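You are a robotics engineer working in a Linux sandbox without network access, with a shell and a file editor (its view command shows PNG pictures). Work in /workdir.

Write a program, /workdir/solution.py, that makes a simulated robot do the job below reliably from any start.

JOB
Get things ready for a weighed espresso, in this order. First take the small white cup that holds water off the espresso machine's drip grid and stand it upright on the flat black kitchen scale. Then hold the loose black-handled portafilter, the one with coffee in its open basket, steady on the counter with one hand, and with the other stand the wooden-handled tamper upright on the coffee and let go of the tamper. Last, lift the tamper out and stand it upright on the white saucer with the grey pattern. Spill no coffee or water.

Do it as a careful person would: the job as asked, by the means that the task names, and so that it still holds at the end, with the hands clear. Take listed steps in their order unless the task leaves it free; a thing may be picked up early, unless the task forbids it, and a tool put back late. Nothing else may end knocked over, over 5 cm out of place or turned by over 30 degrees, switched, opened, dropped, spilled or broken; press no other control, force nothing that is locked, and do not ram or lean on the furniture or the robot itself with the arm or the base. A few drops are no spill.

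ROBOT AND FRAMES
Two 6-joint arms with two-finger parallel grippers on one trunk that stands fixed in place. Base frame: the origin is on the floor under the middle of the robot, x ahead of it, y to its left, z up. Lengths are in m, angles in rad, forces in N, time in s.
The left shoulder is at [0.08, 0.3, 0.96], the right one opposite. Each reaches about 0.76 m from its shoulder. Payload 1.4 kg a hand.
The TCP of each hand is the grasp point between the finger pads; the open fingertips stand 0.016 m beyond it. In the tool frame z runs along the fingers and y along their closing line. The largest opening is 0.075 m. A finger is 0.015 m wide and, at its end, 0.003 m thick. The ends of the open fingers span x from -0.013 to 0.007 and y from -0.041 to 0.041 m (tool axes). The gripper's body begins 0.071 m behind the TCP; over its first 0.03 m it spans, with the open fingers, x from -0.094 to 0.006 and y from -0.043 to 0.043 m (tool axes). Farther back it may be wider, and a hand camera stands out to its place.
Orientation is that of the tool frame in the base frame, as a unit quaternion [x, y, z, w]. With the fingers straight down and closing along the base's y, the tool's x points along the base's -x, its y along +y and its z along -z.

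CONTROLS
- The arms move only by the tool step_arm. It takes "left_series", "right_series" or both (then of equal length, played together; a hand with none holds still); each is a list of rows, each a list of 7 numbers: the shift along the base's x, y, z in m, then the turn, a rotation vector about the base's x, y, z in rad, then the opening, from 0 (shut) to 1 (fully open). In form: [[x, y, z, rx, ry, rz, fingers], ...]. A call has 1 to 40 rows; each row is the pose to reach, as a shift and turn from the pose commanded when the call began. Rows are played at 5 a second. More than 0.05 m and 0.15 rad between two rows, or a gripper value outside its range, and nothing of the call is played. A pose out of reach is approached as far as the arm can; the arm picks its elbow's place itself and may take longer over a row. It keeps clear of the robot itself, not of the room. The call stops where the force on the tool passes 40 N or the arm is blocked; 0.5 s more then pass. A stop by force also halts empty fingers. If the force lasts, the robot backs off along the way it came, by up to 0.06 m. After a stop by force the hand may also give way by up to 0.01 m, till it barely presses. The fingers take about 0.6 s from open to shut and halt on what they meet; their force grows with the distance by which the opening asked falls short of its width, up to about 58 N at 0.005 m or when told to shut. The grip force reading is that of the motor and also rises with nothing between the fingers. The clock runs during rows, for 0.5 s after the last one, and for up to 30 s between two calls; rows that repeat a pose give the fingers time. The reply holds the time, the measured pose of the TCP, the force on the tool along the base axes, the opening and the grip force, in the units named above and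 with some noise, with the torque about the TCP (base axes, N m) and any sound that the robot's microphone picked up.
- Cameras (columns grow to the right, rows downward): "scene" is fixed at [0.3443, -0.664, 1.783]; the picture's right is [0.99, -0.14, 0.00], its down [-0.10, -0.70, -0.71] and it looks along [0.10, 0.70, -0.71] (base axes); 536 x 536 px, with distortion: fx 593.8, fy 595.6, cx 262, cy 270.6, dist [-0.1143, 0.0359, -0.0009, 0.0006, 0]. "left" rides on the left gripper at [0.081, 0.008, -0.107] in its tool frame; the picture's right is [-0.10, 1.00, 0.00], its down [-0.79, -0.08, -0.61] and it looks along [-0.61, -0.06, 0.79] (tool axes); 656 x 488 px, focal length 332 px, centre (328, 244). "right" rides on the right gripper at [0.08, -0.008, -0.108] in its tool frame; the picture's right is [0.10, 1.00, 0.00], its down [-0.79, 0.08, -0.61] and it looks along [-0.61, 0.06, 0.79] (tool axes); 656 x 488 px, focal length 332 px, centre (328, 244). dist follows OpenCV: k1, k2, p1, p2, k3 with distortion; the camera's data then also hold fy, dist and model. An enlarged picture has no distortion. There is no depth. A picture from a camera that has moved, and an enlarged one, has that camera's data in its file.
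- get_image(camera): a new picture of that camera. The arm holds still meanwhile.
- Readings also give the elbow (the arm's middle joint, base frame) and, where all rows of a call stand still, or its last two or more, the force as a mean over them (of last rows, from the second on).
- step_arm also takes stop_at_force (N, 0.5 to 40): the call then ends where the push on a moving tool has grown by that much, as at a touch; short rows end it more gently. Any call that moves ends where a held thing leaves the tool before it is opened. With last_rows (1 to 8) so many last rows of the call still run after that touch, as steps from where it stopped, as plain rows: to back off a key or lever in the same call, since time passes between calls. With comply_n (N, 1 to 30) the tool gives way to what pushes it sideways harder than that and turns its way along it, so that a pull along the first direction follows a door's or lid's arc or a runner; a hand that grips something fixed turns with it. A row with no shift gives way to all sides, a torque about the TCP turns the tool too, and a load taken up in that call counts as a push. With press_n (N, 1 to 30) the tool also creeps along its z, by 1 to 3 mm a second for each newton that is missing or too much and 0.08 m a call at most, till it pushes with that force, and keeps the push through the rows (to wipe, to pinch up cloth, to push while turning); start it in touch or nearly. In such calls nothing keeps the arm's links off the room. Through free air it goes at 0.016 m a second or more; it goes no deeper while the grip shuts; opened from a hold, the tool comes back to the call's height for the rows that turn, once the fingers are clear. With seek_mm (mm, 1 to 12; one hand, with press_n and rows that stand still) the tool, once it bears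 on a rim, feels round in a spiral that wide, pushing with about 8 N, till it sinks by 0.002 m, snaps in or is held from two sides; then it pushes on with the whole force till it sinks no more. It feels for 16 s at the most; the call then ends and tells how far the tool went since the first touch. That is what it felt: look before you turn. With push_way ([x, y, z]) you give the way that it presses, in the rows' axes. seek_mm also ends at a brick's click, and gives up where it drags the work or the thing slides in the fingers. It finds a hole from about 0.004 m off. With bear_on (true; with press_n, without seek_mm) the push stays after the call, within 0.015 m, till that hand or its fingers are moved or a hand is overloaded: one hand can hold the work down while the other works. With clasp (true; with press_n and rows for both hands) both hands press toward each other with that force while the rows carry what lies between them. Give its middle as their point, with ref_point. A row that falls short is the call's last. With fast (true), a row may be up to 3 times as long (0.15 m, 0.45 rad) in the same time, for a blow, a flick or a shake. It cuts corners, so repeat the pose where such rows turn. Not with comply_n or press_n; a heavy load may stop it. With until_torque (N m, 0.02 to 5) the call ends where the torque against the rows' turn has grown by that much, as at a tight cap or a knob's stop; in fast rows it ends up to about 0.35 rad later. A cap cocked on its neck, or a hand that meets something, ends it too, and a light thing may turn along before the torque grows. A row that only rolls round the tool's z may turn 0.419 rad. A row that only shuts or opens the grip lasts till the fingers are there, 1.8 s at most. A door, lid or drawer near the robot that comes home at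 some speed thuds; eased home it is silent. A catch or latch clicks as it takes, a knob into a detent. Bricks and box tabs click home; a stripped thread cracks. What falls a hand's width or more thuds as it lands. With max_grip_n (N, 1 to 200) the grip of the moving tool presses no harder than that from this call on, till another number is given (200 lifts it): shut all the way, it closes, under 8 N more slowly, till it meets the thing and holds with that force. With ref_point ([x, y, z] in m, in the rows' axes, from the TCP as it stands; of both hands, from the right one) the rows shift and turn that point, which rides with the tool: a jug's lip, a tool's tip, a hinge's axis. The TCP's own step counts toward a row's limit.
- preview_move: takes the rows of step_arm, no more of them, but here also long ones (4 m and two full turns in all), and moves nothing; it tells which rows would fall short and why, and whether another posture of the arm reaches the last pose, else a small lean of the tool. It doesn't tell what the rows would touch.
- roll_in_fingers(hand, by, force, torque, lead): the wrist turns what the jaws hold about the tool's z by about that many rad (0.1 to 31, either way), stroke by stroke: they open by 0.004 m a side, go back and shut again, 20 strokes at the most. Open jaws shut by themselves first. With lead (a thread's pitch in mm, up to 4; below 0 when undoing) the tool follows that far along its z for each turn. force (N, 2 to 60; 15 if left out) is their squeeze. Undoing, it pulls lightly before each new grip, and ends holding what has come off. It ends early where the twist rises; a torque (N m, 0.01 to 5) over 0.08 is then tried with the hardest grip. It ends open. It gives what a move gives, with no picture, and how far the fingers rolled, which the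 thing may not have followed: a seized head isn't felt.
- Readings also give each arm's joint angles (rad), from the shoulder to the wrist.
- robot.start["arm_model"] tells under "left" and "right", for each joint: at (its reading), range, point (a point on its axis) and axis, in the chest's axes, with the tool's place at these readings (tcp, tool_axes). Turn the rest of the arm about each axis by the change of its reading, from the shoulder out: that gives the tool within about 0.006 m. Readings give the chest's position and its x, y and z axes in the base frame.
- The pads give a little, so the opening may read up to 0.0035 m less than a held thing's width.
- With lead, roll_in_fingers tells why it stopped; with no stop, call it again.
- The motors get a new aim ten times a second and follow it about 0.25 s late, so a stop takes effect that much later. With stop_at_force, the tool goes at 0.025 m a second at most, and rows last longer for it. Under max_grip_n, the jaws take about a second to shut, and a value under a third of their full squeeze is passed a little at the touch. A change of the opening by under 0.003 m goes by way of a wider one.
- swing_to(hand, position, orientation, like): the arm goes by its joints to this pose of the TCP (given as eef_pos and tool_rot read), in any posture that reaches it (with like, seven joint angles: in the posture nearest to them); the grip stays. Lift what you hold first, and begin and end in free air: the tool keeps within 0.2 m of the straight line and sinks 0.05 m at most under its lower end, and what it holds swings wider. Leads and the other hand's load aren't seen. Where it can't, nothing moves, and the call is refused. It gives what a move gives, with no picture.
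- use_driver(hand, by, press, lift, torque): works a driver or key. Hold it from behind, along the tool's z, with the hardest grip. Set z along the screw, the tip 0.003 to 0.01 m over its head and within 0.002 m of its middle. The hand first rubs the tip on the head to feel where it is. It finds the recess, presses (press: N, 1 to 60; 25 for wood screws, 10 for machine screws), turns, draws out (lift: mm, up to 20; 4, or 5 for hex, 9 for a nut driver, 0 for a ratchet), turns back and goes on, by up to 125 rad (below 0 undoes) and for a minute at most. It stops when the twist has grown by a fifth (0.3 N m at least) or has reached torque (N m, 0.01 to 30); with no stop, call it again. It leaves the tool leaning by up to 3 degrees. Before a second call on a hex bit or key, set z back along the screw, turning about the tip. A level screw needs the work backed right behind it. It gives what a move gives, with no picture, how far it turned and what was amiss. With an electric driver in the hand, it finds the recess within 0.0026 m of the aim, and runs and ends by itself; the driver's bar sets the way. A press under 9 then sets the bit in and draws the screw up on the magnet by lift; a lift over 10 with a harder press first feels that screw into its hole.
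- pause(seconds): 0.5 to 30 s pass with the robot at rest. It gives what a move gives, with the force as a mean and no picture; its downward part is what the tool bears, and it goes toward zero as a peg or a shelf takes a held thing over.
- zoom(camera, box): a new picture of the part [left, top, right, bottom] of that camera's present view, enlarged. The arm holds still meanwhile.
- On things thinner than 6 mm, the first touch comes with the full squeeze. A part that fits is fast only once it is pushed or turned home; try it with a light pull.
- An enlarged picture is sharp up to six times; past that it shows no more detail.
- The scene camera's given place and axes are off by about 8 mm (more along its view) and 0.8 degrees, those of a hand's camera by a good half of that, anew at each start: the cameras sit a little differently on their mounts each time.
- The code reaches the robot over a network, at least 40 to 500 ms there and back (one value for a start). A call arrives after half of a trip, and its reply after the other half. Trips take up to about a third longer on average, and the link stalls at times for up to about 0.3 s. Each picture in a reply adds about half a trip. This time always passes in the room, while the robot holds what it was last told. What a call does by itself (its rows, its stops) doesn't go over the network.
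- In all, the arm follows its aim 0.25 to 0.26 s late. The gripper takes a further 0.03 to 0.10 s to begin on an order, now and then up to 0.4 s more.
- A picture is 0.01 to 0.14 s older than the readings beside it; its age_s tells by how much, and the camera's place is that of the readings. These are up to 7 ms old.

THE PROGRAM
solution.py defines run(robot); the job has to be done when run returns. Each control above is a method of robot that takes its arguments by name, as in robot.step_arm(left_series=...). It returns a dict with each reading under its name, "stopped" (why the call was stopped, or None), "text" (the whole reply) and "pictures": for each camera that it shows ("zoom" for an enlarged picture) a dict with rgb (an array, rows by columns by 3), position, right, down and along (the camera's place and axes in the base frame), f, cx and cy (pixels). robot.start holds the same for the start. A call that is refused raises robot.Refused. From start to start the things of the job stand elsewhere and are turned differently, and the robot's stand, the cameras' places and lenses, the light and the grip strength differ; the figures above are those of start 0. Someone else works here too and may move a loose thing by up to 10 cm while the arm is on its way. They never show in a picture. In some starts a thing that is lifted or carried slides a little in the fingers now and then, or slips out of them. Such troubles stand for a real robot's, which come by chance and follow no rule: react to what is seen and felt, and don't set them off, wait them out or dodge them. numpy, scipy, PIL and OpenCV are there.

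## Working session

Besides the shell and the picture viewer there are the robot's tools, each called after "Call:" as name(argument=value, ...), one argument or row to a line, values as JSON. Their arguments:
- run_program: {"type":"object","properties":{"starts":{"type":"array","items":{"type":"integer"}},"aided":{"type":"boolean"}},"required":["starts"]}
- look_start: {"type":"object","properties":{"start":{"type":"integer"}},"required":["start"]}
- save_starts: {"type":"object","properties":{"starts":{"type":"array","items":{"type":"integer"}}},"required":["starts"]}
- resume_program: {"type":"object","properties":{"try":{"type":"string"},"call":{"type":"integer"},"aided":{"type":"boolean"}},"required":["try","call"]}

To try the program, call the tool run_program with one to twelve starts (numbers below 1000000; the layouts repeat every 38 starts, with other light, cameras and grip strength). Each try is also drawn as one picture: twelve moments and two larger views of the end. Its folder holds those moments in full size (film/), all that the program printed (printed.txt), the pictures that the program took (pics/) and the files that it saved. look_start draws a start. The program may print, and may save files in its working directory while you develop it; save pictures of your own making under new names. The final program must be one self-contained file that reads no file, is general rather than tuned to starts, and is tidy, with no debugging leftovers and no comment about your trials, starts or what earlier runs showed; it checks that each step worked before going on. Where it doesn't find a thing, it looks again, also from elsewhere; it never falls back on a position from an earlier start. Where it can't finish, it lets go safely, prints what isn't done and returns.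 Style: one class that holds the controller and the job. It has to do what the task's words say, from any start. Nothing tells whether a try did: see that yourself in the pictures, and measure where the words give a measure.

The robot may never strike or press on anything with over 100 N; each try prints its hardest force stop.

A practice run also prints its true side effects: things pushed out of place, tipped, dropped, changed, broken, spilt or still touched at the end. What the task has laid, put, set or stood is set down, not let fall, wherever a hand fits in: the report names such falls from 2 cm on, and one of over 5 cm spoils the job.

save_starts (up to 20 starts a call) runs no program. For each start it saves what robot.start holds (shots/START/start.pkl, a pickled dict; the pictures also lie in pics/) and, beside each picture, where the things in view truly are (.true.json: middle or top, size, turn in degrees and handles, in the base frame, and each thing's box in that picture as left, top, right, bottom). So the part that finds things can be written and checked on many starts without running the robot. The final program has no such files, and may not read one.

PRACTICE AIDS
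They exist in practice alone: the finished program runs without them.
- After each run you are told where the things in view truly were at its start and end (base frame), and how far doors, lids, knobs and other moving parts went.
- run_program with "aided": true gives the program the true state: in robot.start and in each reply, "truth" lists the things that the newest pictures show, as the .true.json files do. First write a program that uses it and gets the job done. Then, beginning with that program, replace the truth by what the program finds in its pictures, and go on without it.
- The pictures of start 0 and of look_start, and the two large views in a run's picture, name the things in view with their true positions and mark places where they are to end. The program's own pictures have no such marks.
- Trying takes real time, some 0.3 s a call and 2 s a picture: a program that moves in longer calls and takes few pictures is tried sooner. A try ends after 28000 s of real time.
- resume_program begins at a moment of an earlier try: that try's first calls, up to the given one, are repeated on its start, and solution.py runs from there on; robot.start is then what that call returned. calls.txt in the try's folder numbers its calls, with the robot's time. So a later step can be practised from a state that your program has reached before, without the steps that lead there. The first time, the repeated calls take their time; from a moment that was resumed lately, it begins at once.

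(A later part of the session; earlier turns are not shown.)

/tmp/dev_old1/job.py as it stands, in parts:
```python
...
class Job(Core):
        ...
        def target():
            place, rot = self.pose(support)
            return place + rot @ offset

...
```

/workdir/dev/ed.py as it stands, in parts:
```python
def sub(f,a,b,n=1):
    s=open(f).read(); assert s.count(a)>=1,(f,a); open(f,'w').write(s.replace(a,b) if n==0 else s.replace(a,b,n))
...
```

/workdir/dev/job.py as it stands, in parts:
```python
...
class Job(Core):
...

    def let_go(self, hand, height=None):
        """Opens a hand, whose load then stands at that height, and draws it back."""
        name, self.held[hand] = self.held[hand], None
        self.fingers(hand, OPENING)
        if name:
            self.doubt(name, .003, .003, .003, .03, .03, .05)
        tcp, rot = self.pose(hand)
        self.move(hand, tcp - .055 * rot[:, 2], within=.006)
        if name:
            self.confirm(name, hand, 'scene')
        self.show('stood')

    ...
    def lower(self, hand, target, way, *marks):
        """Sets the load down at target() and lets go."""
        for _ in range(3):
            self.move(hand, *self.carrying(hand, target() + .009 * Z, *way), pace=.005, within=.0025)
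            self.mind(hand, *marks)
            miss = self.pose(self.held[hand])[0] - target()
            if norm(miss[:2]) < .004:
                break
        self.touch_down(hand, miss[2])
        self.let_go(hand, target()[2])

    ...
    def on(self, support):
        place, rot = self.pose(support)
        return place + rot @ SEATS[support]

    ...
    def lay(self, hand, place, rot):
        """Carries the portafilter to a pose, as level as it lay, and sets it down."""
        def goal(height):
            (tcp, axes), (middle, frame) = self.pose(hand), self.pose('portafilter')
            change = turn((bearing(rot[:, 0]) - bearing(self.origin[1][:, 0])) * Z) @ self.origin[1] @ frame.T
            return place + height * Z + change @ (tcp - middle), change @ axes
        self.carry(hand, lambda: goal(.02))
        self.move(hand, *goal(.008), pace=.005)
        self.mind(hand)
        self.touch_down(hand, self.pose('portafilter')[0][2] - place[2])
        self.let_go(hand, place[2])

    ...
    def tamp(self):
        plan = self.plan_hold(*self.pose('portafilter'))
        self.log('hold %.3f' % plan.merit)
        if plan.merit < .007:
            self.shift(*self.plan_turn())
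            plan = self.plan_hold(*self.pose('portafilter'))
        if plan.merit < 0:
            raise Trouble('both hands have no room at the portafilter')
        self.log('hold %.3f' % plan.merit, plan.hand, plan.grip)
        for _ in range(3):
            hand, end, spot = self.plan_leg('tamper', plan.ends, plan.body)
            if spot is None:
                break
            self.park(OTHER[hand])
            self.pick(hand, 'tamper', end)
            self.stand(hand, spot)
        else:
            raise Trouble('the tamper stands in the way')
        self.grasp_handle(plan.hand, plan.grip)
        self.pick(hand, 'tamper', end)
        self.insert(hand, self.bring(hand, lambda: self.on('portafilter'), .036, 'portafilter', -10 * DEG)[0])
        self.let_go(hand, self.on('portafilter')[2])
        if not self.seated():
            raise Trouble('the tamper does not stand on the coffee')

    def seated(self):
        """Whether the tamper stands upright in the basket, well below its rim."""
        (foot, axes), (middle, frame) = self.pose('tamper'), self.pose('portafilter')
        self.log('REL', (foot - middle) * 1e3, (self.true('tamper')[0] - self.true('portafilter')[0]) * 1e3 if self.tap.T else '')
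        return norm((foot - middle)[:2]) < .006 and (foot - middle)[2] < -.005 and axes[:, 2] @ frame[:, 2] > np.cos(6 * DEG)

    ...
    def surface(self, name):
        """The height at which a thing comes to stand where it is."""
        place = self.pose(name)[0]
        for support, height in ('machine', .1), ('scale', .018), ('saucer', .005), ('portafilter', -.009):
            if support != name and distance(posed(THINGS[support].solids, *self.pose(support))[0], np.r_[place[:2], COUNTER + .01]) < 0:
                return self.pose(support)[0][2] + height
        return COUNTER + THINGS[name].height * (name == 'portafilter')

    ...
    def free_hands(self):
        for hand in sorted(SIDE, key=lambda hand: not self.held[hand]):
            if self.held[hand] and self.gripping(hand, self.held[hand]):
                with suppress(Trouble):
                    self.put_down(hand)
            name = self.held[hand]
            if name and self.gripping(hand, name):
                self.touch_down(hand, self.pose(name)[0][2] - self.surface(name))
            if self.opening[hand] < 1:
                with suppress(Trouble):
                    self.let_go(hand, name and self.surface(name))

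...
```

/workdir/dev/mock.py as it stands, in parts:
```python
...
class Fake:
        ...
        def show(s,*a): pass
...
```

```bash
cd /workdir/dev; cat geo.py things.py see.py
```

```text
import numpy as np
from scipy.spatial.transform import Rotation

X, Y, Z = np.eye(3)
DEG = np.pi / 180

# The arms: link lengths, joint ranges, and each joint's stiffness and give under its friction.
SIDE = {'left': 1, 'right': -1}
OTHER = {'left': 'right', 'right': 'left'}
UPPER, FORE, ELBOW_BEND, WRIST, TOOL, TOOL_OFFSET = .264, .2523, .2404, .074, .1663, .044
LOW = np.array([-2.583, -1.536, .035, -1.536, .035, -2.06])
HIGH = np.array([3.019, 2.06, 3.054, 1.536, 3.107, 2.06])
PLAY = np.array([.004, .009, .0085, .0085, .005, .005])
STIFFNESS = np.array([80, 80, 80, 10, 10, 10])
OPENING = .075

# Balls that cover the hand: x, y, z in the tool frame and radius. The finger's y counts from its pad.
FINGER_BALLS = np.array([(1, 2, 10, 6), (-3, 2, 0, 9), (-8, 4, -13, 13), (-4, 8, -30, 13), (-24, 8, -30, 14),
                         (-7, 12, -55, 16), (-35, 12, -55, 16), (-60, 12, -62, 16), (-82, 12, -65, 13)]) / 1000
HAND_BALLS = np.array([(x, y, -82, 18) for x in (-12, -44, -78) for y in (-28, 0, 28)]
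                      + [(-44, 0, z, 32) for z in (-110, -135, -160, -185)]
                      + [(x, 0, -124, 9) for x in (0, 18, 36, 54)] + [(84, 0, -111, 14)]) / 1000
FINGERS = 2 * len(FINGER_BALLS)


def norm(v):
    return np.linalg.norm(v, axis=-1)


def unit(v):
    return v / np.maximum(norm(v), 1e-12)[..., None]


def vec(*parts):
    return np.stack(np.broadcast_arrays(*parts), -1).astype(float)


def heading(yaw):
    return vec(np.cos(yaw), np.sin(yaw), 0)


def turn(rotvec):
    rotvec = np.asarray(rotvec, float)
    return Rotation.from_rotvec(rotvec.reshape(-1, 3)).as_matrix().reshape(*rotvec.shape, 3)


def bearing(v):
    return np.arctan2(v[..., 1], v[..., 0])


def rotvec(rot):
    return Rotation.from_matrix(rot).as_rotvec()


def apply(rot, v):
    return np.einsum('...ij,...j->...i', rot, v)


def grid(*axes):
    return [a.ravel() for a in np.meshgrid(*axes, indexing='ij')]


def aim(yaw, pitch):
    """The tool's axes with the fingers pitched below the level, closing level, and the camera underneath."""
    yaw, pitch = np.broadcast_arrays(yaw, pitch)
    z = heading(yaw) * np.cos(pitch)[..., None] - Z * np.sin(pitch)[..., None]
    y = heading(yaw + np.pi / 2)
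    return np.stack([np.cross(y, z), y, z], -1)


def forward(hand, q):
    """The TCP, the tool's axes and the joints' centres for joint angles q."""
    side, q = SIDE[hand], np.moveaxis(np.asarray(q), -1, 0)
    out = heading(-side * q[0])

    def link(angle):
        return out * np.sin(angle)[..., None] + Z * np.cos(angle)[..., None]

    slope = q[1] + q[2] + q[3]
    shoulder = vec(.06, .3 * side, .96) + .02 * out
    elbow = shoulder + UPPER * link(q[1])
    wrist = elbow + FORE * link(q[1] + q[2] - ELBOW_BEND)
    neck = wrist + WRIST * link(slope)
    rot = aim(-side * q[0], slope - np.pi / 2) @ turn(vec(side * (np.pi / 2 - q[4]), 0, 0)) @ turn(vec(0, 0, -side * q[5]))
    tcp = neck + apply(rot, vec(TOOL_OFFSET, 0, TOOL))
    return tcp, rot, (shoulder, elbow, wrist - .245 * link(q[1] + q[2]), wrist, neck, link(slope - np.pi / 2))


def inverse(hand, tcp, rot):
    """The joint angles for a pose, and how far the arm keeps from its limits there, as a gap."""
    side = SIDE[hand]
    neck = tcp - apply(rot, vec(TOOL_OFFSET, 0, TOOL)) - vec(.06, .3 * side, .96)
    yaw = np.arctan2(neck[..., 1], neck[..., 0])
    slope = (np.arctan2((rot[..., 2] * heading(yaw)).sum(-1), rot[..., 2, 2]) + np.pi / 2) % (2 * np.pi) - np.pi / 2
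    out, up = norm(neck[..., :2]) - .02 - WRIST * np.sin(slope), neck[..., 2] - WRIST * np.cos(slope)
    span = np.hypot(out, up)
    bend = np.arccos(np.clip((span ** 2 - UPPER ** 2 - FORE ** 2) / (2 * UPPER * FORE), -1, 1))
    lift = np.arctan2(out, up) - np.arctan2(FORE * np.sin(bend), UPPER + FORE * np.cos(bend))
    rest = np.swapaxes(aim(yaw, slope - np.pi / 2), -1, -2) @ rot
    q = vec(-side * yaw, lift, bend + ELBOW_BEND, slope - lift - bend - ELBOW_BEND,
            np.pi / 2 - side * np.arctan2(-rest[..., 1, 2], rest[..., 2, 2]),
            -side * np.arctan2(-rest[..., 0, 1], rest[..., 0, 0]))
    ranges = np.minimum(q - LOW, HIGH - q).min(-1)
    return q, np.min([3 * (UPPER + FORE - span - .005), .2 * ranges, norm(neck[..., :2]) - .06, .2 * (1.3 - abs(q[..., 4] - np.pi / 2))], 0)


def sag(hand, q, weight):
    """How far the joints give way under a weight at the TCP."""
    return weight * (forward(hand, q + 1e-5 * np.eye(6))[0][:, 2] - forward(hand, q)[0][2]) / 1e-5 / STIFFNESS


def eased(path):
    """A path of joint angles, slowed where the elbow is nearly straight: the hand strays if it is rushed there."""
    times = np.r_[0, np.cumsum(np.maximum(1, abs(np.diff(1 / np.maximum(path[:, 2] - ELBOW_BEND, .15))) / .08))]
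    return np.stack([np.interp(np.linspace(0, times[-1], round(times[-1]) + 1)[1:], times, angles) for angles in path.T], 1)


def balls(hand, q, width):
    """Centres and radii of the balls that cover the fingers, the hand and the arm, in that order."""
    tcp, rot, (shoulder, elbow, heel, wrist, neck, back) = forward(hand, q)
    finger = FINGER_BALLS + (0, width / 2, 0, 0)
    tool = np.r_[finger, finger * (1, -1, 1, 1), HAND_BALLS]
    arm = [(neck + .05 * back, .038), (neck + .07 * back, .038), (wrist, .045), ((wrist + neck) / 2, .042), (elbow, .045)]
    arm += [(heel + (wrist - heel) * t, .038) for t in (0, .2, .4, .6, .8)]
    arm += [(shoulder + (elbow - shoulder) * t, .038) for t in (.3, .55, .8)]
    centres = tcp[..., None, :] + tool[:, :3] @ np.swapaxes(rot, -1, -2)
    return np.concatenate([centres, np.stack([c for c, _ in arm], -2)], -2), np.r_[tool[:, 3], [r for _, r in arm]]


def block(low, high):
    low, high = np.array(low, float), np.array(high, float)
    return (low + high) / 2, np.eye(3), abs(high - low) / 2, 0.


def rod(a, b, radius):
    a, b = np.array(a, float), np.array(b, float)
    z = unit(b - a)
    x = unit(np.cross(z, (.6, .8, .1)))
    return (a + b) / 2, np.c_[x, np.cross(z, x), z], vec(0, 0, norm(b - a) / 2), radius


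def distance(solid, points):
    """The signed distance from a block or a rod."""
    centre, axes, half, radius = solid
    d = abs((points - centre) @ axes) - half
    side = np.hypot(np.maximum(d[..., 0], 0), np.maximum(d[..., 1], 0)) + np.minimum(np.maximum(d[..., 0], d[..., 1]), 0) - radius
    return np.hypot(np.maximum(side, 0), np.maximum(d[..., 2], 0)) + np.minimum(np.maximum(side, d[..., 2]), 0)
from see import *

COUNTER, COUNTER_FRONT = .905, -.47
NONE = np.zeros((0, 8))


def post(tone, *knots):
    return bar(tone, *[(0, 0, z, r) for r, z in knots])


def thing(**facts):
    """A model: solids to keep clear of, probes for its colours, bodies and lines for its edges, and how it is gripped."""
    return SimpleNamespace(**{'height': 0, 'bodies': (), 'lines': NONE, 'gap': .005, 'swing': 0, 'twist': .04, 'share': .4, 'credit': 0,
                              'haunt': (-.3, -.05, .18, .5), 'rest': (.001, .005, .005), **facts})


CUP = [(0, 0), (14, 0), (14.9, 4), (18.8, 8), (24.2, 15), (27.4, 24), (30, 35), (31.3, 51), (30.5, 52.9), (28.3, 52.3), (27, 30), (15, 8), (0, 6)]
EAR = bar(WHITE, *[(x, 0, z, 4.4) for x, z in [(30, 19.3), (34, 20.7), (38, 22.8), (41, 25.2), (43.5, 28.3), (45.5, 31.5), (46.8, 35),
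                                               (47.4, 39.5), (46, 43.4), (43, 45.7), (38.5, 46.2), (33.5, 45)]])
TAMPER = [(0, 0), (28.5, 0), (28.5, 5.5), (12.5, 17), (12, 20), (10.3, 30), (11.2, 40), (12.5, 48.3), (14.9, 55.5), (18.9, 62),
          (20.8, 67), (20.9, 72), (20.3, 77), (17.1, 81.6), (12.7, 83.8), (8, 85.4), (0, 86)]
BASKET = [(0, -32.5), (23.8, -31.5), (29.6, -25.4), (33.8, -18.2), (33.8, -3.5), (35, -1.2), (33.7, 0), (31.4, 0), (28.9, -.5), (28.9, -12), (0, -12)]
HANDLE = [(0, -62.4), (10, -62.4), (13.3, 21.6), (15.7, 24.2), (15.6, 55.2), (12.5, 59.2), (0, 60.2)]
HEAD = [(0, -60), (43, -60), (43, 15), (53, 15), (53, 65), (51, 67), (0, 67)]
LEVER = [(0, -28.5), (6.2, -28.5), (10, 20), (7, 24), (0, 25)]
SAUCER = hoop(WHITE, (0, 0, 15.5), 59.5, count=120)
SCALE = hoop(DARK, (0, 0, 16), 20, (90, 65), 120)
TRAY = bar(DARK, *[(-83, y, 101, 0) for y in range(-120, 541, 110)])[1::2]

# The machine's frame: on the counter under the group head that holds the locked portafilter.
MACHINE = [block((-.085, -.23, 0), (.12, .545, .095)), block((.09, -.23, 0), (.5, .545, .45)),
           rod((0, 0, .235), (-.171, .03, .197), .016), rod((-.036, -.19, .282), (-.053, -.195, .125), .006), rod((0, .165, .195), (.02, .165, .35), .01),
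           rod((0, 0, .17), (0, 0, .25), .04), rod((0, 0, .245), (0, 0, .405), .055), rod((0, .322, .245), (0, .322, .405), .055),
           rod((0, 0, .405), (-.092, .049, .415), .012), rod((0, .322, .405), (-.092, .371, .415), .012)]
ROOM = [(c, a, h + (.008 * (r == 0), .008 * (r == 0), .008 * (r > 0)), r + .008 * (r > 0)) for c, a, h, r in MACHINE] + [
    block((-.195, -.01, 0), (-.05, .13, .018)), block((-.185, -.01, 0), (-.08, .07, .034)),
    block((-.235, -.9, 0), (.3, -.45, .115)), block((-.48, .62, 0), (.1, 1, .04))]
THINGS = {
    'machine': thing(solids=MACHINE, lines=TRAY, gap=.008, swing=.06, twist=.02, share=.1, credit=.15, haunt=(.8, -.15, .12, .7), rest=(.002, .003, .003),
                     bodies=[turned(HANDLE, (), (-110.8, 19.5, 210.5), 102.8 * DEG * heading(260 * DEG))]
                     + [turned(HEAD, (3,), (0, y, 325)) for y in (0, 322)]
                     + [turned(LEVER, (), (-68.9, y + 36.6, 412), 85 * DEG * heading(242 * DEG)) for y in (0, 322)],
                     probes=np.concatenate([bar(DARK, (-52, 9, 224, 10), (-165, 29, 198, 15)), TRAY[::3]]
                                           + [bar(WOOD, (-45, y + 24, 410, 6.5), (-88, y + 47, 414, 10)) for y in (0, 322)]
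                                           + [hoop(DARK, (0, y, 366), 56, count=12) for y in (0, 322)])),
    'scale': thing(solids=[block((-.11, -.085, 0), (.11, .085, .018))], lines=SCALE, probes=SCALE, gap=.01, swing=.5, haunt=(-.3, .1, .15, .45)),
    'saucer': thing(solids=[rod((0, 0, 0), (0, 0, .016), .06)], lines=SAUCER, probes=SAUCER[::3]),
    'tamper': thing(solids=[rod((0, 0, 0), (0, 0, .012), .0285), rod((0, 0, 0), (0, 0, .086), .021)], bodies=[turned(TAMPER, (2,))],
                    probes=np.r_[post(WOOD, (11, 22), (11.5, 44), (20, 66), (20.5, 79)), hoop(WOOD, (0, 0, 75), 20, count=8)],
                    grip=.07, seat=vec(-.004, 0, -.002), width=(.033, .046), weight=3.6, force=200, lift=(0, .035)),
    'portafilter': thing(solids=[rod((0, 0, -.068), (0, 0, 0), .04), rod((.04, 0, -.024), (.178, 0, -.055), .016)],
                         bodies=[turned(BASKET, (8,)), turned(HANDLE, (), (117, 0, -41.8), 102.8 * DEG * Y)],
                         probes=np.r_[hoop(DARK, (0, 0, 0), 28), bar(DARK, (60, 0, -28.6, 10.6), (170, 0, -53.8, 15.6))],
                         height=.068, share=.25, credit=.12, swing=np.pi, rest=(.003, .01, .04), seat=vec(-.002, 0, .003), width=(.015, .032), weight=4.5, force=200, lift=(0, .02)),
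    'cup': thing(solids=[rod((0, 0, 0), (0, 0, .053), .032), rod((.042, 0, .02), (.042, 0, .052), .01)], bodies=[turned(CUP)], lines=EAR,
                 probes=np.r_[EAR, post(WHITE, (26, 20), (30, 35), (31, 51)), hoop(WHITE, (0, 0, 52), 31, count=12)],
                 height=.1, haunt=(-.01, .2, .06, .33), gap=.004, swing=np.pi, twist=.25, grip=.032, seat=vec(-.001, 0, .002), width=(.05, .066), weight=1.5, force=30, lift=(.015, .018)),
}
from geo import *
from types import SimpleNamespace
import cv2

DARK, WOOD, WHITE = range(3)
BLURS = 7, 3, 1


def bar(tone, *knots):
    """Edge probes (place, axis, radius, tone) on both sides of a tube through knots (x, y, z, radius in mm)."""
    knots, rows = np.array(knots) / 1000, []
    for a, b in zip(knots, knots[1:]):
        count = int(np.clip(norm(b[:3] - a[:3]) / .006, 1, 12))
        for t in (np.arange(count) + .5) / count:
            at = a + (b - a) * t
            rows += [[*at[:3], *(way * unit(b[:3] - a[:3])), at[3], tone] for way in (1, -1)]
    return np.array(rows)


def hoop(tone, centre, radius, half=(0, 0), count=24):
    """Edge probes round a level circle or rounded rectangle (mm)."""
    half = vec(*half, 0)
    far = heading(np.arange(count) * 2 * np.pi / count) * (half + radius) * 1.42
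    core = np.clip(far, -half, half)
    out = unit(far - core)
    return np.c_[(centre + core + out * radius) / 1000, np.cross(Z, out), np.zeros(count), np.full(count, tone)]


def probe_edges(probes, eye):
    out = unit(np.cross(probes[:, 3:6], eye - probes[:, :3]))
    return probes[:, :3] + out * probes[:, 6:7], out


def turned(profile, creases=(), origin=(0, 0, 0), lean=(0, 0, 0)):
    """A turned body: its profile (radius and height in mm), the knots that show as creases, and its axis."""
    section = cv2.fillPoly(np.zeros((700, 320), np.uint8), [np.rint(np.array(profile) * 4 + (0, 300)).astype(np.int32)], 1)
    return SimpleNamespace(knots=np.array(profile) / 1000, creases=creases, section=section, origin=vec(*origin) / 1000, axes=turn(lean))


def inside(body, points):
    points = (points - body.origin) @ body.axes * 4000
    return body.section[np.clip(points[..., 2] + 300.5, 0, 699).astype(int), np.minimum(norm(points[..., :2]) + .5, 319).astype(int)]


def turned_edges(body, eye, step):
    """Points on the outline and the creases of a turned body, and their outward directions."""
    eye, sides = (eye - body.origin) @ body.axes, np.diff(body.knots, axis=0)
    normals = unit(sides[:, ::-1] * (1, -1))

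    def ring(radius, z, angle):
        return vec(radius * np.cos(angle + bearing(eye)), radius * np.sin(angle + bearing(eye)), z)

    points, outs = [], []
    for i, (knot, side, normal) in enumerate(zip(body.knots, sides, normals)):
        graze = (normal @ knot - normal[1] * eye[2]) / (normal[0] * norm(eye[:2]) + 1e-12)
        if abs(graze) < 1 and normal[0] > 0:
            count = round(norm(side) / step)
            along = knot + side * ((np.arange(count) + .5) / count)[:, None]
            for angle in np.arccos(graze), -np.arccos(graze):
                points.append(ring(*along.T, angle))
                outs.append(np.tile(ring(*normal, angle), (count, 1)))
        if i and knot[0]:
            angle = np.linspace(0, 2 * np.pi, int(2 * np.pi * knot[0] / step), endpoint=False)
            at, before, after = ring(*knot, angle), ring(*normals[i - 1], angle), ring(*normal, angle)
            to_eye = unit(eye - at)
            lit = (before * to_eye).sum(1), (after * to_eye).sum(1)
            keep = (lit[0] * lit[1] < 0) & (normals[i - 1] @ side < 0) | (np.minimum(*lit) > .15) & (i in body.creases)
            points.append(at[keep])
            outs.append(unit(np.cross(ring(1, 0, angle + np.pi / 2), to_eye))[keep])
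    return body.origin + np.concatenate(points) @ body.axes.T, np.concatenate(outs) @ body.axes.T


def outline(model, eye, step):
    """The edges of a thing that an eye sees, in the thing's frame."""
    parts = [probe_edges(model.lines, eye)] + [turned_edges(body, eye, step) for body in model.bodies]
    points, outs = map(np.concatenate, zip(*parts))
    rays = points[:, None] + unit(eye - points)[:, None] * np.r_[.002:.07:.0015, .07:.2:.004][:, None]
    seen = np.ones(len(points), bool)
    for body in model.bodies:
        seen &= ~(inside(body, rays + outs[:, None] * 5e-4).any(1) & inside(body, rays - outs[:, None] * 5e-4).any(1))
    return points[seen], outs[seen]


def project(view, points):
    d = (points - view.eye) @ view.axes.T
    xy = d[..., :2] / np.maximum(d[..., 2:], 1e-3)
    if view.dist.any():
        r2 = np.minimum((xy * xy).sum(-1, keepdims=True), 1.5)
        k1, k2, p1, p2, k3 = view.dist
        xy = xy * (1 + r2 * (k1 + r2 * (k2 + r2 * k3)) + 2 * (xy @ (p2, p1))[..., None]) + r2 * (p2, p1)
    return xy * view.focus + view.centre


def sample(image, pixels):
    flat = pixels.reshape(-1, 2).astype(np.float32)
    rows = np.resize(flat, (len(flat) // 1024 + 1, 1024, 2))
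    values = cv2.remap(image, rows, None, cv2.INTER_LINEAR, borderMode=cv2.BORDER_CONSTANT)
    return values.reshape(-1, *image.shape[2:])[:len(flat)].reshape(*pixels.shape[:-1], *image.shape[2:])


def make_view(picture):
    image = cv2.GaussianBlur(picture['rgb'].astype(np.float32), (0, 0), .7)
    log = np.log(image + 8)
    light, warm = log.mean(2), log[..., 0] - log[..., 2]
    free = np.pad(np.ones((light.shape[0] - 6, light.shape[1] - 6), np.float32), 3)
    return SimpleNamespace(eye=np.array(picture['position'], float), image=image, free=free, maps=[], rgb=picture['rgb'],
                           axes=np.array([picture[k] for k in ('right', 'down', 'along')], float),
                           focus=vec(picture['f'], picture.get('fy', picture['f'])),
                           centre=vec(picture['cx'], picture['cy']) - .5, dist=np.array(picture.get('dist', [0.] * 5)),
                           tones=[-light * .7, warm * 2, light * .7 - warm * 2])


def contrast(view, probes, places, gap):
    """How well the colours on both sides of a thing's edges agree with it, at each place (x, y, z, yaw)."""
    rot = np.swapaxes(turn(places[:, 3:] * Z), 1, 2)
    points = places[:, None, :3] + probes[:, :3] @ rot
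    out = unit(np.cross(probes[:, 3:6] @ rot, view.eye - points))
    radius = probes[:, 6:7]
    inner = project(view, points + out * np.where(radius > 0, np.maximum(radius - gap, 0), -gap))
    outer = project(view, points + out * (radius + gap))
    total = 0
    for tone, image in enumerate(view.tones):
        mine = probes[:, 7] == tone
        if mine.any():
            a, b = inner[:, mine], outer[:, mine]
            seen = sample(view.free, a) * sample(view.free, b) > .99
            total = total + (seen * np.clip((sample(image, a) - sample(image, b)) / .4, -1, 1)).sum(1)
    return total / len(probes)


def search(view, probes, centre, span, gap, rng, keep=3):
    """The likeliest few places (x, y, z, yaw) of a thing within span of centre."""
    grain = vec(gap, gap, gap, gap / norm(probes[:, :2]).max())
    count = int(np.clip(np.prod(np.maximum(span[:3] / gap * 2, 1)), 1500, 16000))
    places = centre + rng.uniform(-1, 1, (count, 4)) * span
    places[0] = centre
    for parents, children, scatter in (80, 50, 1.5), (30, 50, .8), (12, 60, .4), (keep, 0, 0):
        scores = np.concatenate([contrast(view, probes, part, gap) for part in np.array_split(places, len(places) // 2000 + 1)])
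        order = np.argsort(-scores)[:2500]
        places, scores, best = places[order], scores[order], []
        while len(places) and len(best) < parents:
            best.append((places[0], scores[0]))
            far = norm(places[:, :3] - places[0, :3]) > gap * (1.5 if children else 6)
            places, scores = places[far], scores[far]
        if not children:
            return best
        places = np.array([place for place, _ in best])[:, None] + rng.normal(0, scatter, (len(best), children, 4)) * grain * (np.arange(children) > 0)[:, None]
        places[:, children // 2:, 3] = centre[3] + rng.uniform(-1, 1, (len(best), children - children // 2)) * span[3]
        places = np.clip(places.reshape(-1, 4), centre - span, centre + span)


def edge_strength(slope):
    """One figure for a step in colour; a change of hue counts more than one of brightness."""
    return np.sqrt(slope.mean(-1) ** 2 + 4 * slope.var(-1))


def edge_maps(view):
    """For three widths of blur and eight directions: how clearly an edge runs near each pixel."""
    if not view.maps:
        image = cv2.GaussianBlur(view.image, (0, 0), .8)
        dx, dy = (cv2.Sobel(image, -1, *way) / (48 + .4 * image.mean(2, keepdims=True)) for way in ((1, 0), (0, 1)))
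        xx, yy, both = edge_strength(dx) ** 2, edge_strength(dy) ** 2, edge_strength(dx + dy) ** 2
        maps = [((c * c * xx + s * s * yy + c * s * (both - xx - yy)) / (xx + yy + 1e-9)) ** 4 * (1 - .04 / (xx + yy + .04))
                for c, s, _ in heading(np.arange(8) * np.pi / 8).astype(np.float32)]
        for blur in BLURS:
            disc = cv2.getStructuringElement(cv2.MORPH_ELLIPSE, (2 * blur + 1,) * 2)
            wide = [cv2.GaussianBlur(cv2.dilate(layer, disc), (0, 0), blur / 2) for layer in maps]
            view.maps.append(np.where(view.free > 0, [layer - .4 * cv2.blur(layer, (41, 41)) for layer in wide], np.float32(.25)))
    return view.maps


def linearise(view, points, outs, centre):
    """The pixels of edge points, their normals, their weights, and how a small shift and turn moves them along those."""
    pixels = project(view, points)
    across = unit(project(view, points + 1e-4 * outs) - pixels)
    ways = [*np.eye(3), *(np.cross(axis, points - centre) for axis in np.eye(3))]
    slopes = np.stack([((project(view, points + 1e-5 * way) - pixels) * across).sum(1) / 1e-5 for way in ways], 1)
    weights = (abs(across @ across.T) > .92).sum(1) ** -.5
    return pixels, across, weights / weights.sum(), slopes


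def align(view, points, outs, centre, cov, rng, keep=3):
    """The best few shifts and turns about a centre, as likely as cov tells, that lay edge points on the picture's edges."""
    some = rng.permutation(len(points))[:120]
    points = points[some]
    _, across, weights, slopes = linearise(view, points, outs[some], centre)
    kinds, stiffness = np.rint(bearing(across) * 8 / np.pi).astype(int) % 8, np.linalg.inv(cov)
    trials = rng.multivariate_normal(np.zeros(6), cov, 3000) * rng.uniform(.3, 1.6, (3000, 1))
    for maps, blur, parents in zip(edge_maps(view), BLURS, (40, 16, keep)):
        near = np.linalg.inv(stiffness + slopes.T * weights @ slopes * 6 / blur ** 2)
        for last in False, True:
            pixels = project(view, points + trials[:, None, :3] + np.cross(trials[:, None, 3:], points - centre))
            u, v = np.moveaxis(np.clip(pixels + .5, 0, np.array(maps.shape[:0:-1]) - 1).astype(int), -1, 0)
            order = np.argsort(.004 * (trials @ stiffness * trials).sum(1) - maps[kinds, v, u] @ weights)
            trials, best = trials[order[:600]], []
            while len(trials) and len(best) < parents:
                best.append(trials[0])
                trials = trials[((trials - trials[0]) @ slopes.T) ** 2 @ weights > max(blur, 2) ** 2 / 2]
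            trials = (np.array(best)[:, None] + rng.multivariate_normal(np.zeros(6), near, (len(best), 30)) * (np.arange(30) > 0)[:, None]).reshape(-1, 6)
    return best


def fit(view, edges, place, rot, spread):
    """Lays a model exactly on the edges near it. edges(place, rot) gives its points, their outward directions and the share in sight."""
    moved = np.zeros(6)
    for _ in range(3):
        points, outs, share = edges(place, rot)
        if len(points) < 15:
            return None
        pixels, across, weights, slopes = linearise(view, points, outs, place)
        line = pixels[:, None] + np.arange(-5, 6)[:, None] * across[:, None]
        colour = sum(sample(view.image, line + k * across[:, None, ::-1] * (1, -1)) for k in (-2.4, -1.2, 0, 1.2, 2.4)) / 5
        strength = edge_strength((colour[:, :-2] - colour[:, 2:]) / (12 + .1 * colour[:, 1:-1].mean(-1, keepdims=True)))
        peaks = (strength[:, 1:-1] >= strength[:, :-2]) & (strength[:, 1:-1] > strength[:, 2:])
        rows, at = np.arange(len(points)), (np.sqrt(strength[:, 1:-1]) * peaks * np.exp(-np.arange(-3, 4) ** 2 / 12)).argmax(1)
        a, b, c = (strength[rows, at + k] for k in range(3))
        offsets = at - 3 + np.clip(.5 * (a - c) / np.minimum(a - 2 * b + c, -1e-6), -.5, .5)
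        trust, step = peaks[rows, at] * b ** 2 / (b ** 2 + .06), np.zeros(6)
        slack = .7 + .00025 * view.focus[0] / norm(points - view.eye)
        for _ in range(5):
            weighed = slopes.T * trust / (slack ** 2 + (offsets - slopes @ step) ** 2) / 5
            step = np.linalg.solve(weighed @ slopes + np.diag(spread ** -2.), weighed @ offsets - moved / spread ** 2)
        moved, place, rot = moved + step, place + step[:3], turn(step[3:]) @ rot
    good = (trust > .3) & (abs(offsets - slopes @ step) < slack)
    return SimpleNamespace(place=place, rot=rot, quality=good @ weights, share=share,
                           cov=np.linalg.inv(weighed @ slopes + np.diag(vec(.1, .1, .1, 1, 1, 1) ** -2)),
                           dbg=(pixels + across * (slopes @ step)[:, None], good, offsets - slopes @ step, points, across))
```

```bash
cd /workdir/dev; cat debug.py mock.py main_aided.py ed.py truth.py; cat ../solution.py; cat /tmp/m1.py /tmp/lg.sh; ls ../runs; df -h /workdir | tail -1
```

```text
"Logging wrapper for development."
import pickle, time, os, traceback
from core import *
np.set_printoptions(precision=4,suppress=True,linewidth=200)
class Tap:
    def __init__(s,robot,owner): s.r=robot; s.start=robot.start; s.Refused=robot.Refused; s.o=owner; s.T={}; s.n=0; s.moves=[(None,{k:v for k,v in robot.start.items() if k not in('pictures','text','truth')})]; s.take(robot.start)
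    def take(s,r):
        for t in r.get('truth') or []:
            if t['name'] in('portafilter','espresso cup') and t['centre'][2]>1.11+.15*(t['name'][0]=='e'): continue
            s.T[t['name']]=t
        return r
    def __getattr__(s,k):
        def call(**a):
            s.o.checkpoint()
            r=s.take(getattr(s.r,k)(**a)); s.n+=1
            if k=='step_arm':
                s.moves.append((a,{x:v for x,v in r.items() if x not in('pictures','text','truth')}))
                h='left' if 'left_series' in a else 'right'; rows=a[h+'_series']
                ex={x:r[x] for x in r if ' ' in x and 'joint angles' not in x and 'chest' not in x and 'joints allow' not in x and 'mean force' not in x and 'stops so' not in x}
                s.o.log('   #%d t%.1f %s n%d d'%(s.n,r['time'],h[0],len(rows)),np.round(np.array(rows[-1][:3])*1e3,1),'p',r[h+'_eef_pos'],'F',r[h+'_contact_force'],'w',r[h+'_gripper_width'],r[h+'_grasp_force'],{x:a[x] for x in a if 'series' not in x} or '',r['stopped'] or '',ex or '')
            return r
        return call
def debugged(Base):
  class Dbg(Base):
    def __init__(s,robot):
        s.logf=open('log.txt','w'); s.k=0; s.t0=time.time(); s.tap=Tap(robot,s); os.makedirs('fits',exist_ok=True); s.recs=[]
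        super().__init__(s.tap)
        if s.tap.T: s.tap.start_pan=s.tap.T['kitchen scale pan']['top']
    def log(s,*a): print(*a,file=s.logf,flush=True)
    def checkpoint(s):
        d={k:v for k,v in s.__dict__.items() if k not in('logf','tap','recs','robot','ck')}; d['read']={k:v for k,v in d['read'].items() if k not in('pictures','truth')}
        with open('ck.pkl','ab') as f: pickle.dump((s.tap.n,d,s.tap.T,s.tap.__dict__.get('start_pan')),f)
    @classmethod
    def resumed(cls,robot,run,call):
        s=cls.__new__(cls)
        with open(f'/workdir/runs/{run}/ck.pkl','rb') as f:
            while True:
                n,d,T,pan=pickle.load(f)
                if n==call: break
        s.__dict__.update(d); s.logf=open('log.txt','w'); s.t0=time.time(); s.robot=s.tap=Tap(robot,s); s.tap.T={**T,**s.tap.T}; s.tap.start_pan=pan; s.tap.n=call
        os.makedirs('fits',exist_ok=True); s.recs=[]
        return s
    def true(s,n):
        T=s.tap.T
        try:
            if n=='portafilter': t=T['left portafilter']; return np.array(t['top'])+(0,0,.018),(t['yaw']-90)*DEG
            if n=='cup': t=T['espresso cup']; return np.r_[np.array(t['centre'][:2])-.0105*heading(t['yaw']*DEG)[:2],t['foot_top_z'][0]],t['yaw']*DEG
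            if n=='machine': return np.array(s.tap.start_pan)+(.305,-.21,-.018),0
            if n=='tamper' and n in s.belief: return T[n]['centre']-.043*s.pose(n)[1][:,2],0
            t=T[{'scale':'kitchen scale'}.get(n,n)]; return np.r_[t['centre'][:2],t['foot_top_z'][0]],0
        except KeyError: return None,0
    def view(s,camera,picture=None):
        v=super().view(camera,picture); v.call=s.tap.n; return v
    def note(s,v,name,matches,best):
        s.k+=1
        s.log('  see %d (#%d) %s %s'%(s.k,v.call,v.camera,name),' '.join('[q%.2f v%.2f]'%(f.quality,f.share) for f in matches),
              *( ['d',np.round((best.place-s.pose(name)[0])*1e3,1),'r',np.round(rotvec(best.rot@s.pose(name)[1].T)/DEG,1),'sd',np.round(np.sqrt(np.diag(best.cov))[:3]*1e3,1)] if best and name in s.belief else [best.place] if best else []))
        cv2.imwrite('fits/%03d_%s_%s.jpg'%(s.k,v.camera,name),draw(v,[best])[...,::-1])
        s.recs.append(dict(k=s.k,call=v.call,camera=v.camera,name=name,eye=v.eye,axes=v.axes,focus=v.focus,centre=v.centre,dist=v.dist,rgb=v.rgb,free=v.free>0,true=s.true(name) if s.tap.T else None,
             found=best and (best.place,best.rot,best.quality),prior=s.pose(name) if name in s.belief else None))
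    def learn(s,v,name,found):
        super().learn(v,name,found); e=np.r_[s.belief[v.camera][0],rotvec(s.belief[v.camera][1])]; t=s.true(name)[0] if s.tap.T else None
        s.log('     ->',s.pose(name)[0],'' if t is None else 'err %s'%np.round((s.pose(name)[0]-t)*1e3,1),'tilt',np.round(np.cross(Z,s.pose(name)[1][:,2])@s.pose(name)[1]/DEG,1)[:2],'cam b',np.round(e[:3]*1e3,1),'w',np.round(e[3:]/DEG,1))
    def save(s):
        pickle.dump(s.tap.moves,open('moves.pkl','wb'))
        if os.path.exists('/workdir/dev/KEEP'): pickle.dump(s.recs,open('rec.pkl','wb'))
        s.log('real %.0f s, calls %d'%(time.time()-s.t0,s.tap.n))
    def seed(s):
        "the rough places from the truth, for experiments"
        s.tap.start_pan=s.tap.T['kitchen scale pan']['top']
        for n in THINGS:
            p,y=s.true(n)
            if p is None and n=='cup': p,y=s.true('machine')[0]+(-.0095,.1774,.1),-98*DEG
            s.put(n,p,turn(y*Z),.004)
    def show(s,tag=''):
        s.log('**',tag,*['%s %s y%d t%s'%(t['name'],t['centre'],t['yaw'],t.get('tilt')) for t in s.tap.T.values() if t['name'] in('espresso cup','tamper','portafilter')])
  return Dbg
def draw(view,fits,img=None,zoom=1):
    im=np.ascontiguousarray((255*(view.rgb/255.)**.7).astype(np.uint8)) if img is None else img
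    if zoom!=1: im=cv2.resize(im,None,fx=zoom,fy=zoom,interpolation=cv2.INTER_CUBIC)
    for f in fits:
        if f:
            for (a,b),g in zip((f.dbg[0]+.5)*zoom-.5,f.dbg[1]): cv2.circle(im,(int(round(a*8)),int(round(b*8))),7,(0,255,0) if g else (255,0,0),-1,cv2.LINE_AA,3)
    return im
"A kinematic stand-in for the robot, to check planning only."
from debug import *
from truth import layout
class Fake:
    Refused=ValueError
    def __init__(s,n):
        s.start=pickle.load(open(f'/workdir/shots/{n}/start.pkl','rb')); s.r={k:v for k,v in s.start.items() if k!='pictures'}; s.n=0; s.rows=0
    def step_arm(s,**a):
        h='left' if 'left_series' in a else 'right'; rows=np.array(a[h+'_series']); row=rows[-1]; s.n+=1; s.rows+=len(rows)
        d=np.diff(np.r_[np.zeros((1,7)),rows],axis=0); assert len(rows)<=40 and norm(d[:,:3]).max()<=.05 and norm(d[:,3:6]).max()<=.15,(norm(d[:,:3]).max(),norm(d[:,3:6]).max())
        if not hasattr(s,'cmd'): s.cmd={k:(np.array(s.r[k+'_eef_pos']),Rotation.from_quat(s.r[k+'_tool_rot']).as_matrix()) for k in SIDE}
        p,R=s.cmd[h]; p,R=s.cmd[h]=p+row[:3],turn(row[3:6])@R
        q=inverse(h,p,R)[0]; q0=inverse(h,np.array(s.r[h+'_eef_pos']),Rotation.from_quat(s.r[h+'_tool_rot']).as_matrix())[0]
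        q=q-s.job.lag[h]; p,R,_=forward(h,q)
        s.r.update({h+'_eef_pos':p,h+'_tool_rot':Rotation.from_matrix(R).as_quat(),h+'_joint angles':np.insert(q,2,0),h+'_gripper_width':row[6]*OPENING,'stopped':None})
        return dict(s.r)
    def pause(s,seconds): return dict(s.r)
def mocked(Base,n,verbose=False):
    class M(Base):
        def log(s,*a):
            s.lines.append(' '.join(map(str,a)))
            if verbose: print(*a)
        def show(s,*a): pass
        def view(s,camera,picture=None): return SimpleNamespace(camera=camera)
        def look(s,*a,**k): return True
        def survey(s):
            for h in SIDE: s.park(h)
        def fingers(s,hand,width,force=200):
            s.opening[hand]=width/OPENING
            if width==0:
                name=min(('cup','tamper','portafilter'),key=lambda n:min(distance(x,s.pose(hand)[0]) for x in posed(THINGS[n].solids,*s.pose(n))))
                s.opening[hand]=np.mean(THINGS[name].width)/OPENING
            s.send(hand,[[0]*6+[s.opening[hand]]])
        def touch_down(s,hand,height): s.move(hand,s.pose(hand)[0]-height*Z,within=.0005); return True
    f=Fake(n); M.lines=[]; b=M(f); f.job=b; W=layout(n)
    for name,p,y in (('cup',W['cup'],-98*DEG),('tamper',W['tamper'],0),('saucer',W['saucer'],0),('scale',W['scale']-.018*Z,0),('portafilter',W['basket'],W['yaw']),('machine',W['o']+(.783,.07,.905),0)):
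        b.put(name,p,turn(y*Z),.003)
    return b
import sys; sys.path.insert(0,'/workdir/dev')
from debug import *
from job import Job
def run(robot):
    b=debugged(Job)(robot)
    try: b.work()
    except Exception: b.log(traceback.format_exc()); print('EXC')
    b.save()
def sub(f,a,b,n=1):
    s=open(f).read(); assert s.count(a)>=1,(f,a); open(f,'w').write(s.replace(a,b) if n==0 else s.replace(a,b,n))
def cut(f,a,b,new):
    s=open(f).read(); i=s.index(a); j=s.index(b,i); open(f,'w').write(s[:i]+new+s[j:])
import json,numpy as np
def layout(i):
    T={}
    for c in ['scene','left','right']:
        for t in json.load(open(f'/workdir/shots/{i}/pics/000_{c}.true.json'))['things']: T.setdefault(t['name'],t)
    return from_truth(T)
def from_truth(T):
    o=np.array(T['kitchen scale pan']['top'])-[.478,.28,.923]
    return dict(o=o,cup=o+[.7735,.2474,1.005],scale=o+[.46,.28,.923],tamper=np.r_[T['tamper']['centre'][:2],.905],saucer=np.r_[T['saucer']['centre'][:2],.905],
      basket=np.r_[T['left portafilter']['top'][:2],.973],yaw=np.radians(T['left portafilter']['yaw']-90))
import sys; sys.path.insert(0,'/workdir/dev')
from debug import *
from job import Job
def run(robot):
    b=debugged(Job).resumed(robot,'018_start10',90); b.weight={'left':3.6,'right':0}; hand='left'
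    try:
        b.insert(hand, b.bring(hand, lambda: b.on('portafilter'), .036, 'portafilter', -10 * DEG)[0])
        b.let_go(hand, b.on('portafilter')[2])
        b.log('SEATED',b.seated())
        b.relocate('tamper','saucer')
    except Exception: b.log(traceback.format_exc()); print('EXC')
    b.save()
import sys,io,contextlib; sys.path.insert(0,'/workdir/dev')
from mock import *
from job import *
for n in map(int,sys.argv[1:]):
    b=mocked(Job,n); t=time.time(); o=io.StringIO()
    with contextlib.redirect_stdout(o): b.work()
    print(n,'FAIL' if 'Not done' in o.getvalue() else 'OK','%.0fs'%(time.time()-t),b.robot.n,'calls',b.robot.rows,'rows'); print('    '+' | '.join(l for l in b.lines if not l.startswith(('miss','bring','take')))[:900],flush=True)
#!/bin/bash
# brief log: lg.sh run [verbose]
f=/workdir/runs/$1*/log.txt
if [ "$2" = v ]; then cat $f | sed 's/ sd \[.*//; s/espresso cup/cup/; s/portafilter/pf/g; s/\[q[0-9.]* v[0-9.]*\] \[q[0-9.]* v[0-9.]*\] \[/[/; s/  */ /g' | cut -c1-170
else grep -v '^   #\|^     ->\|^  see\|^miss\|^take\|^bring' $f | sed 's/espresso cup/cup/; s/portafilter/pf/g; s/  */ /g' | cut -c1-170; fi
002_start5
004_start0
004_start10
004_start5
005_start0
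006_start0
007_start0
008_start10
008_start35
009_start10
009_start35
010_start0
010_start10
011_start10
012_start10
012_start35
013_start35
014_start35
015_start35
016_start0
016_start10
017_start0
017_start14
018_start10
019_start10
020_start10
021_start10
022_start10
023_start10
/dev/vda        252G  2.6G   79G   4% /
```

```bash
cd /workdir/dev; python - <<'E'
from ed import *
sub('job.py','''    def let_go(self, hand, height=None):
        """Opens a hand, whose load then stands at that height, and draws it back."""''','''    def let_go(self, hand):
        """Opens a hand, draws it back and sees where its load stands."""''')
sub('job.py','self.let_go(hand, target()[2])','self.let_go(hand)')
sub('job.py','self.let_go(hand, place[2])','self.let_go(hand)')
sub('job.py',"self.let_go(hand, self.on('portafilter')[2])",'self.let_go(hand)')
sub('job.py',"self.let_go(hand, name and self.surface(name))",'self.let_go(hand)')
sub('../solution.py',"b.let_go(hand, b.on('portafilter')[2])",'b.let_go(hand)')
sub('mock.py',"        def show(s,*a): pass\n","        def show(s,*a): pass\n        def seated(s): return True\n")
E
grep -n let_go job.py
```

```text
281:    def let_go(self, hand):
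353:        self.let_go(hand)
373:                self.let_go(OTHER[hand])
403:        self.let_go(hand)
432:        self.let_go(hand)
504:                    self.let_go(hand)
```

Call:
resume_program(
  try="018_start10",
  call=90,
  aided=true,
)

```text
start 10: the program ran to its end; ended at 349 s after 45 calls; force stops 0; side effects: none; picture: runs/024_start10/film.png
truly, at the start (base frame, m): espresso cup middle [0.772, 0.237, 1.032], turned -98.0 degrees; kitchen scale pan top [0.478, 0.28, 0.923], turned -90.0 degrees; portafilter middle [0.444, -0.001, 0.938], turned -98.0 degrees; tamper middle [0.406, 0.141, 0.948], turned -79.0 degrees; left portafilter top [0.514, -0.011, 0.955], turned -98.0 degrees; saucer middle [0.531, -0.151, 0.913], turned -163.0 degrees; kitchen scale tare button middle [0.374, 0.225, 0.924], slid to -0.0 (shut 0.0, open 0.002); kitchen scale middle [0.46, 0.28, 0.914], turned -90.0 degrees; steel milk jug middle [0.598, -0.43, 0.96], turned -95.0 degrees; dosing cup middle [0.6, -0.58, 0.935], turned -90.0 degrees; dry rag middle [0.668, 0.131, 0.917], its own corners [[0.611, 0.19, 0.908], [0.607, 0.18, 0.914], [0.591, 0.169, 0.915], [0.612, 0.189, 0.924]], 29% lying open
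truly, at the end (base frame, m): espresso cup middle [0.493, 0.276, 0.95], turned -48.0 degrees; portafilter middle [0.444, -0.001, 0.938], turned -98.0 degrees; tamper middle [0.53, -0.147, 0.953], turned -76.0 degrees; left portafilter top [0.514, -0.011, 0.955], turned -98.0 degrees; saucer middle [0.531, -0.151, 0.913], turned -163.0 degrees; steam wand rag middle [0.765, -0.101, 1.013], its own corners [[0.836, -0.059, 1.02], [0.837, -0.14, 1.015], [0.698, -0.142, 1.014], [0.697, -0.062, 1.02]], 38% lying open; dry rag middle [0.668, 0.131, 0.917], its own corners [[0.611, 0.19, 0.908], [0.607, 0.18, 0.914], [0.591, 0.169, 0.915], [0.612, 0.189, 0.924]], 29% lying open; steel milk jug middle [0.598, -0.43, 0.96], turned -95.0 degrees; steam wand middle [0.775, -0.108, 1.167], turned to -0.0 degrees (shut 0.0, open 30.0); portafilter middle [0.714, 0.082, 1.123], turned -100.0 degrees; kitchen scale tare button middle [0.374, 0.225, 0.924], slid to -0.0 (shut 0.0, open 0.002); kitchen scale middle [0.46, 0.28, 0.914], turned -90.0 degrees; drip grid middle [0.767, 0.229, 1.015], turned -90.0 degrees; right brew lever middle [0.747, 0.089, 1.312], turned to -28.0 degrees (shut -28.0, open 28.0)
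truly, parts that move: kitchen scale tare button slides from 0 (shut) to 2 (open) mm: -0 at the start, -0 to -0 on the way, -0 at the end; hot water spout turns from -24 (shut) to 24 (open) degrees: 0 at the start, 0 to 0 on the way, 0 at the end; right brew lever turns from -28 (shut) to 28 (open) degrees: -28 at the start, -28 to -28 on the way, -28 at the end; steam wand turns from 0 (shut) to 30 (open) degrees: -0 at the start, -0 to -0 on the way, -0 at the end; steam wand joint turns from -15 (shut) to 65 (open) degrees: -0 at the start, -0 to -0 on the way, -0 at the end; steam knob turns from 0 (shut) to 120 (open) degrees: 0 at the start, 0 to 0 on the way, 0 at the end; right group heater switch turns from 20 (shut) to -20 (open) degrees: -20 at the start, -20 to -20 on the way, -20 at the end; right temperature down key slides from 0 (shut) to 1 (open) mm: -0 at the start, -0 to -0 on the way, -0 at the end
```

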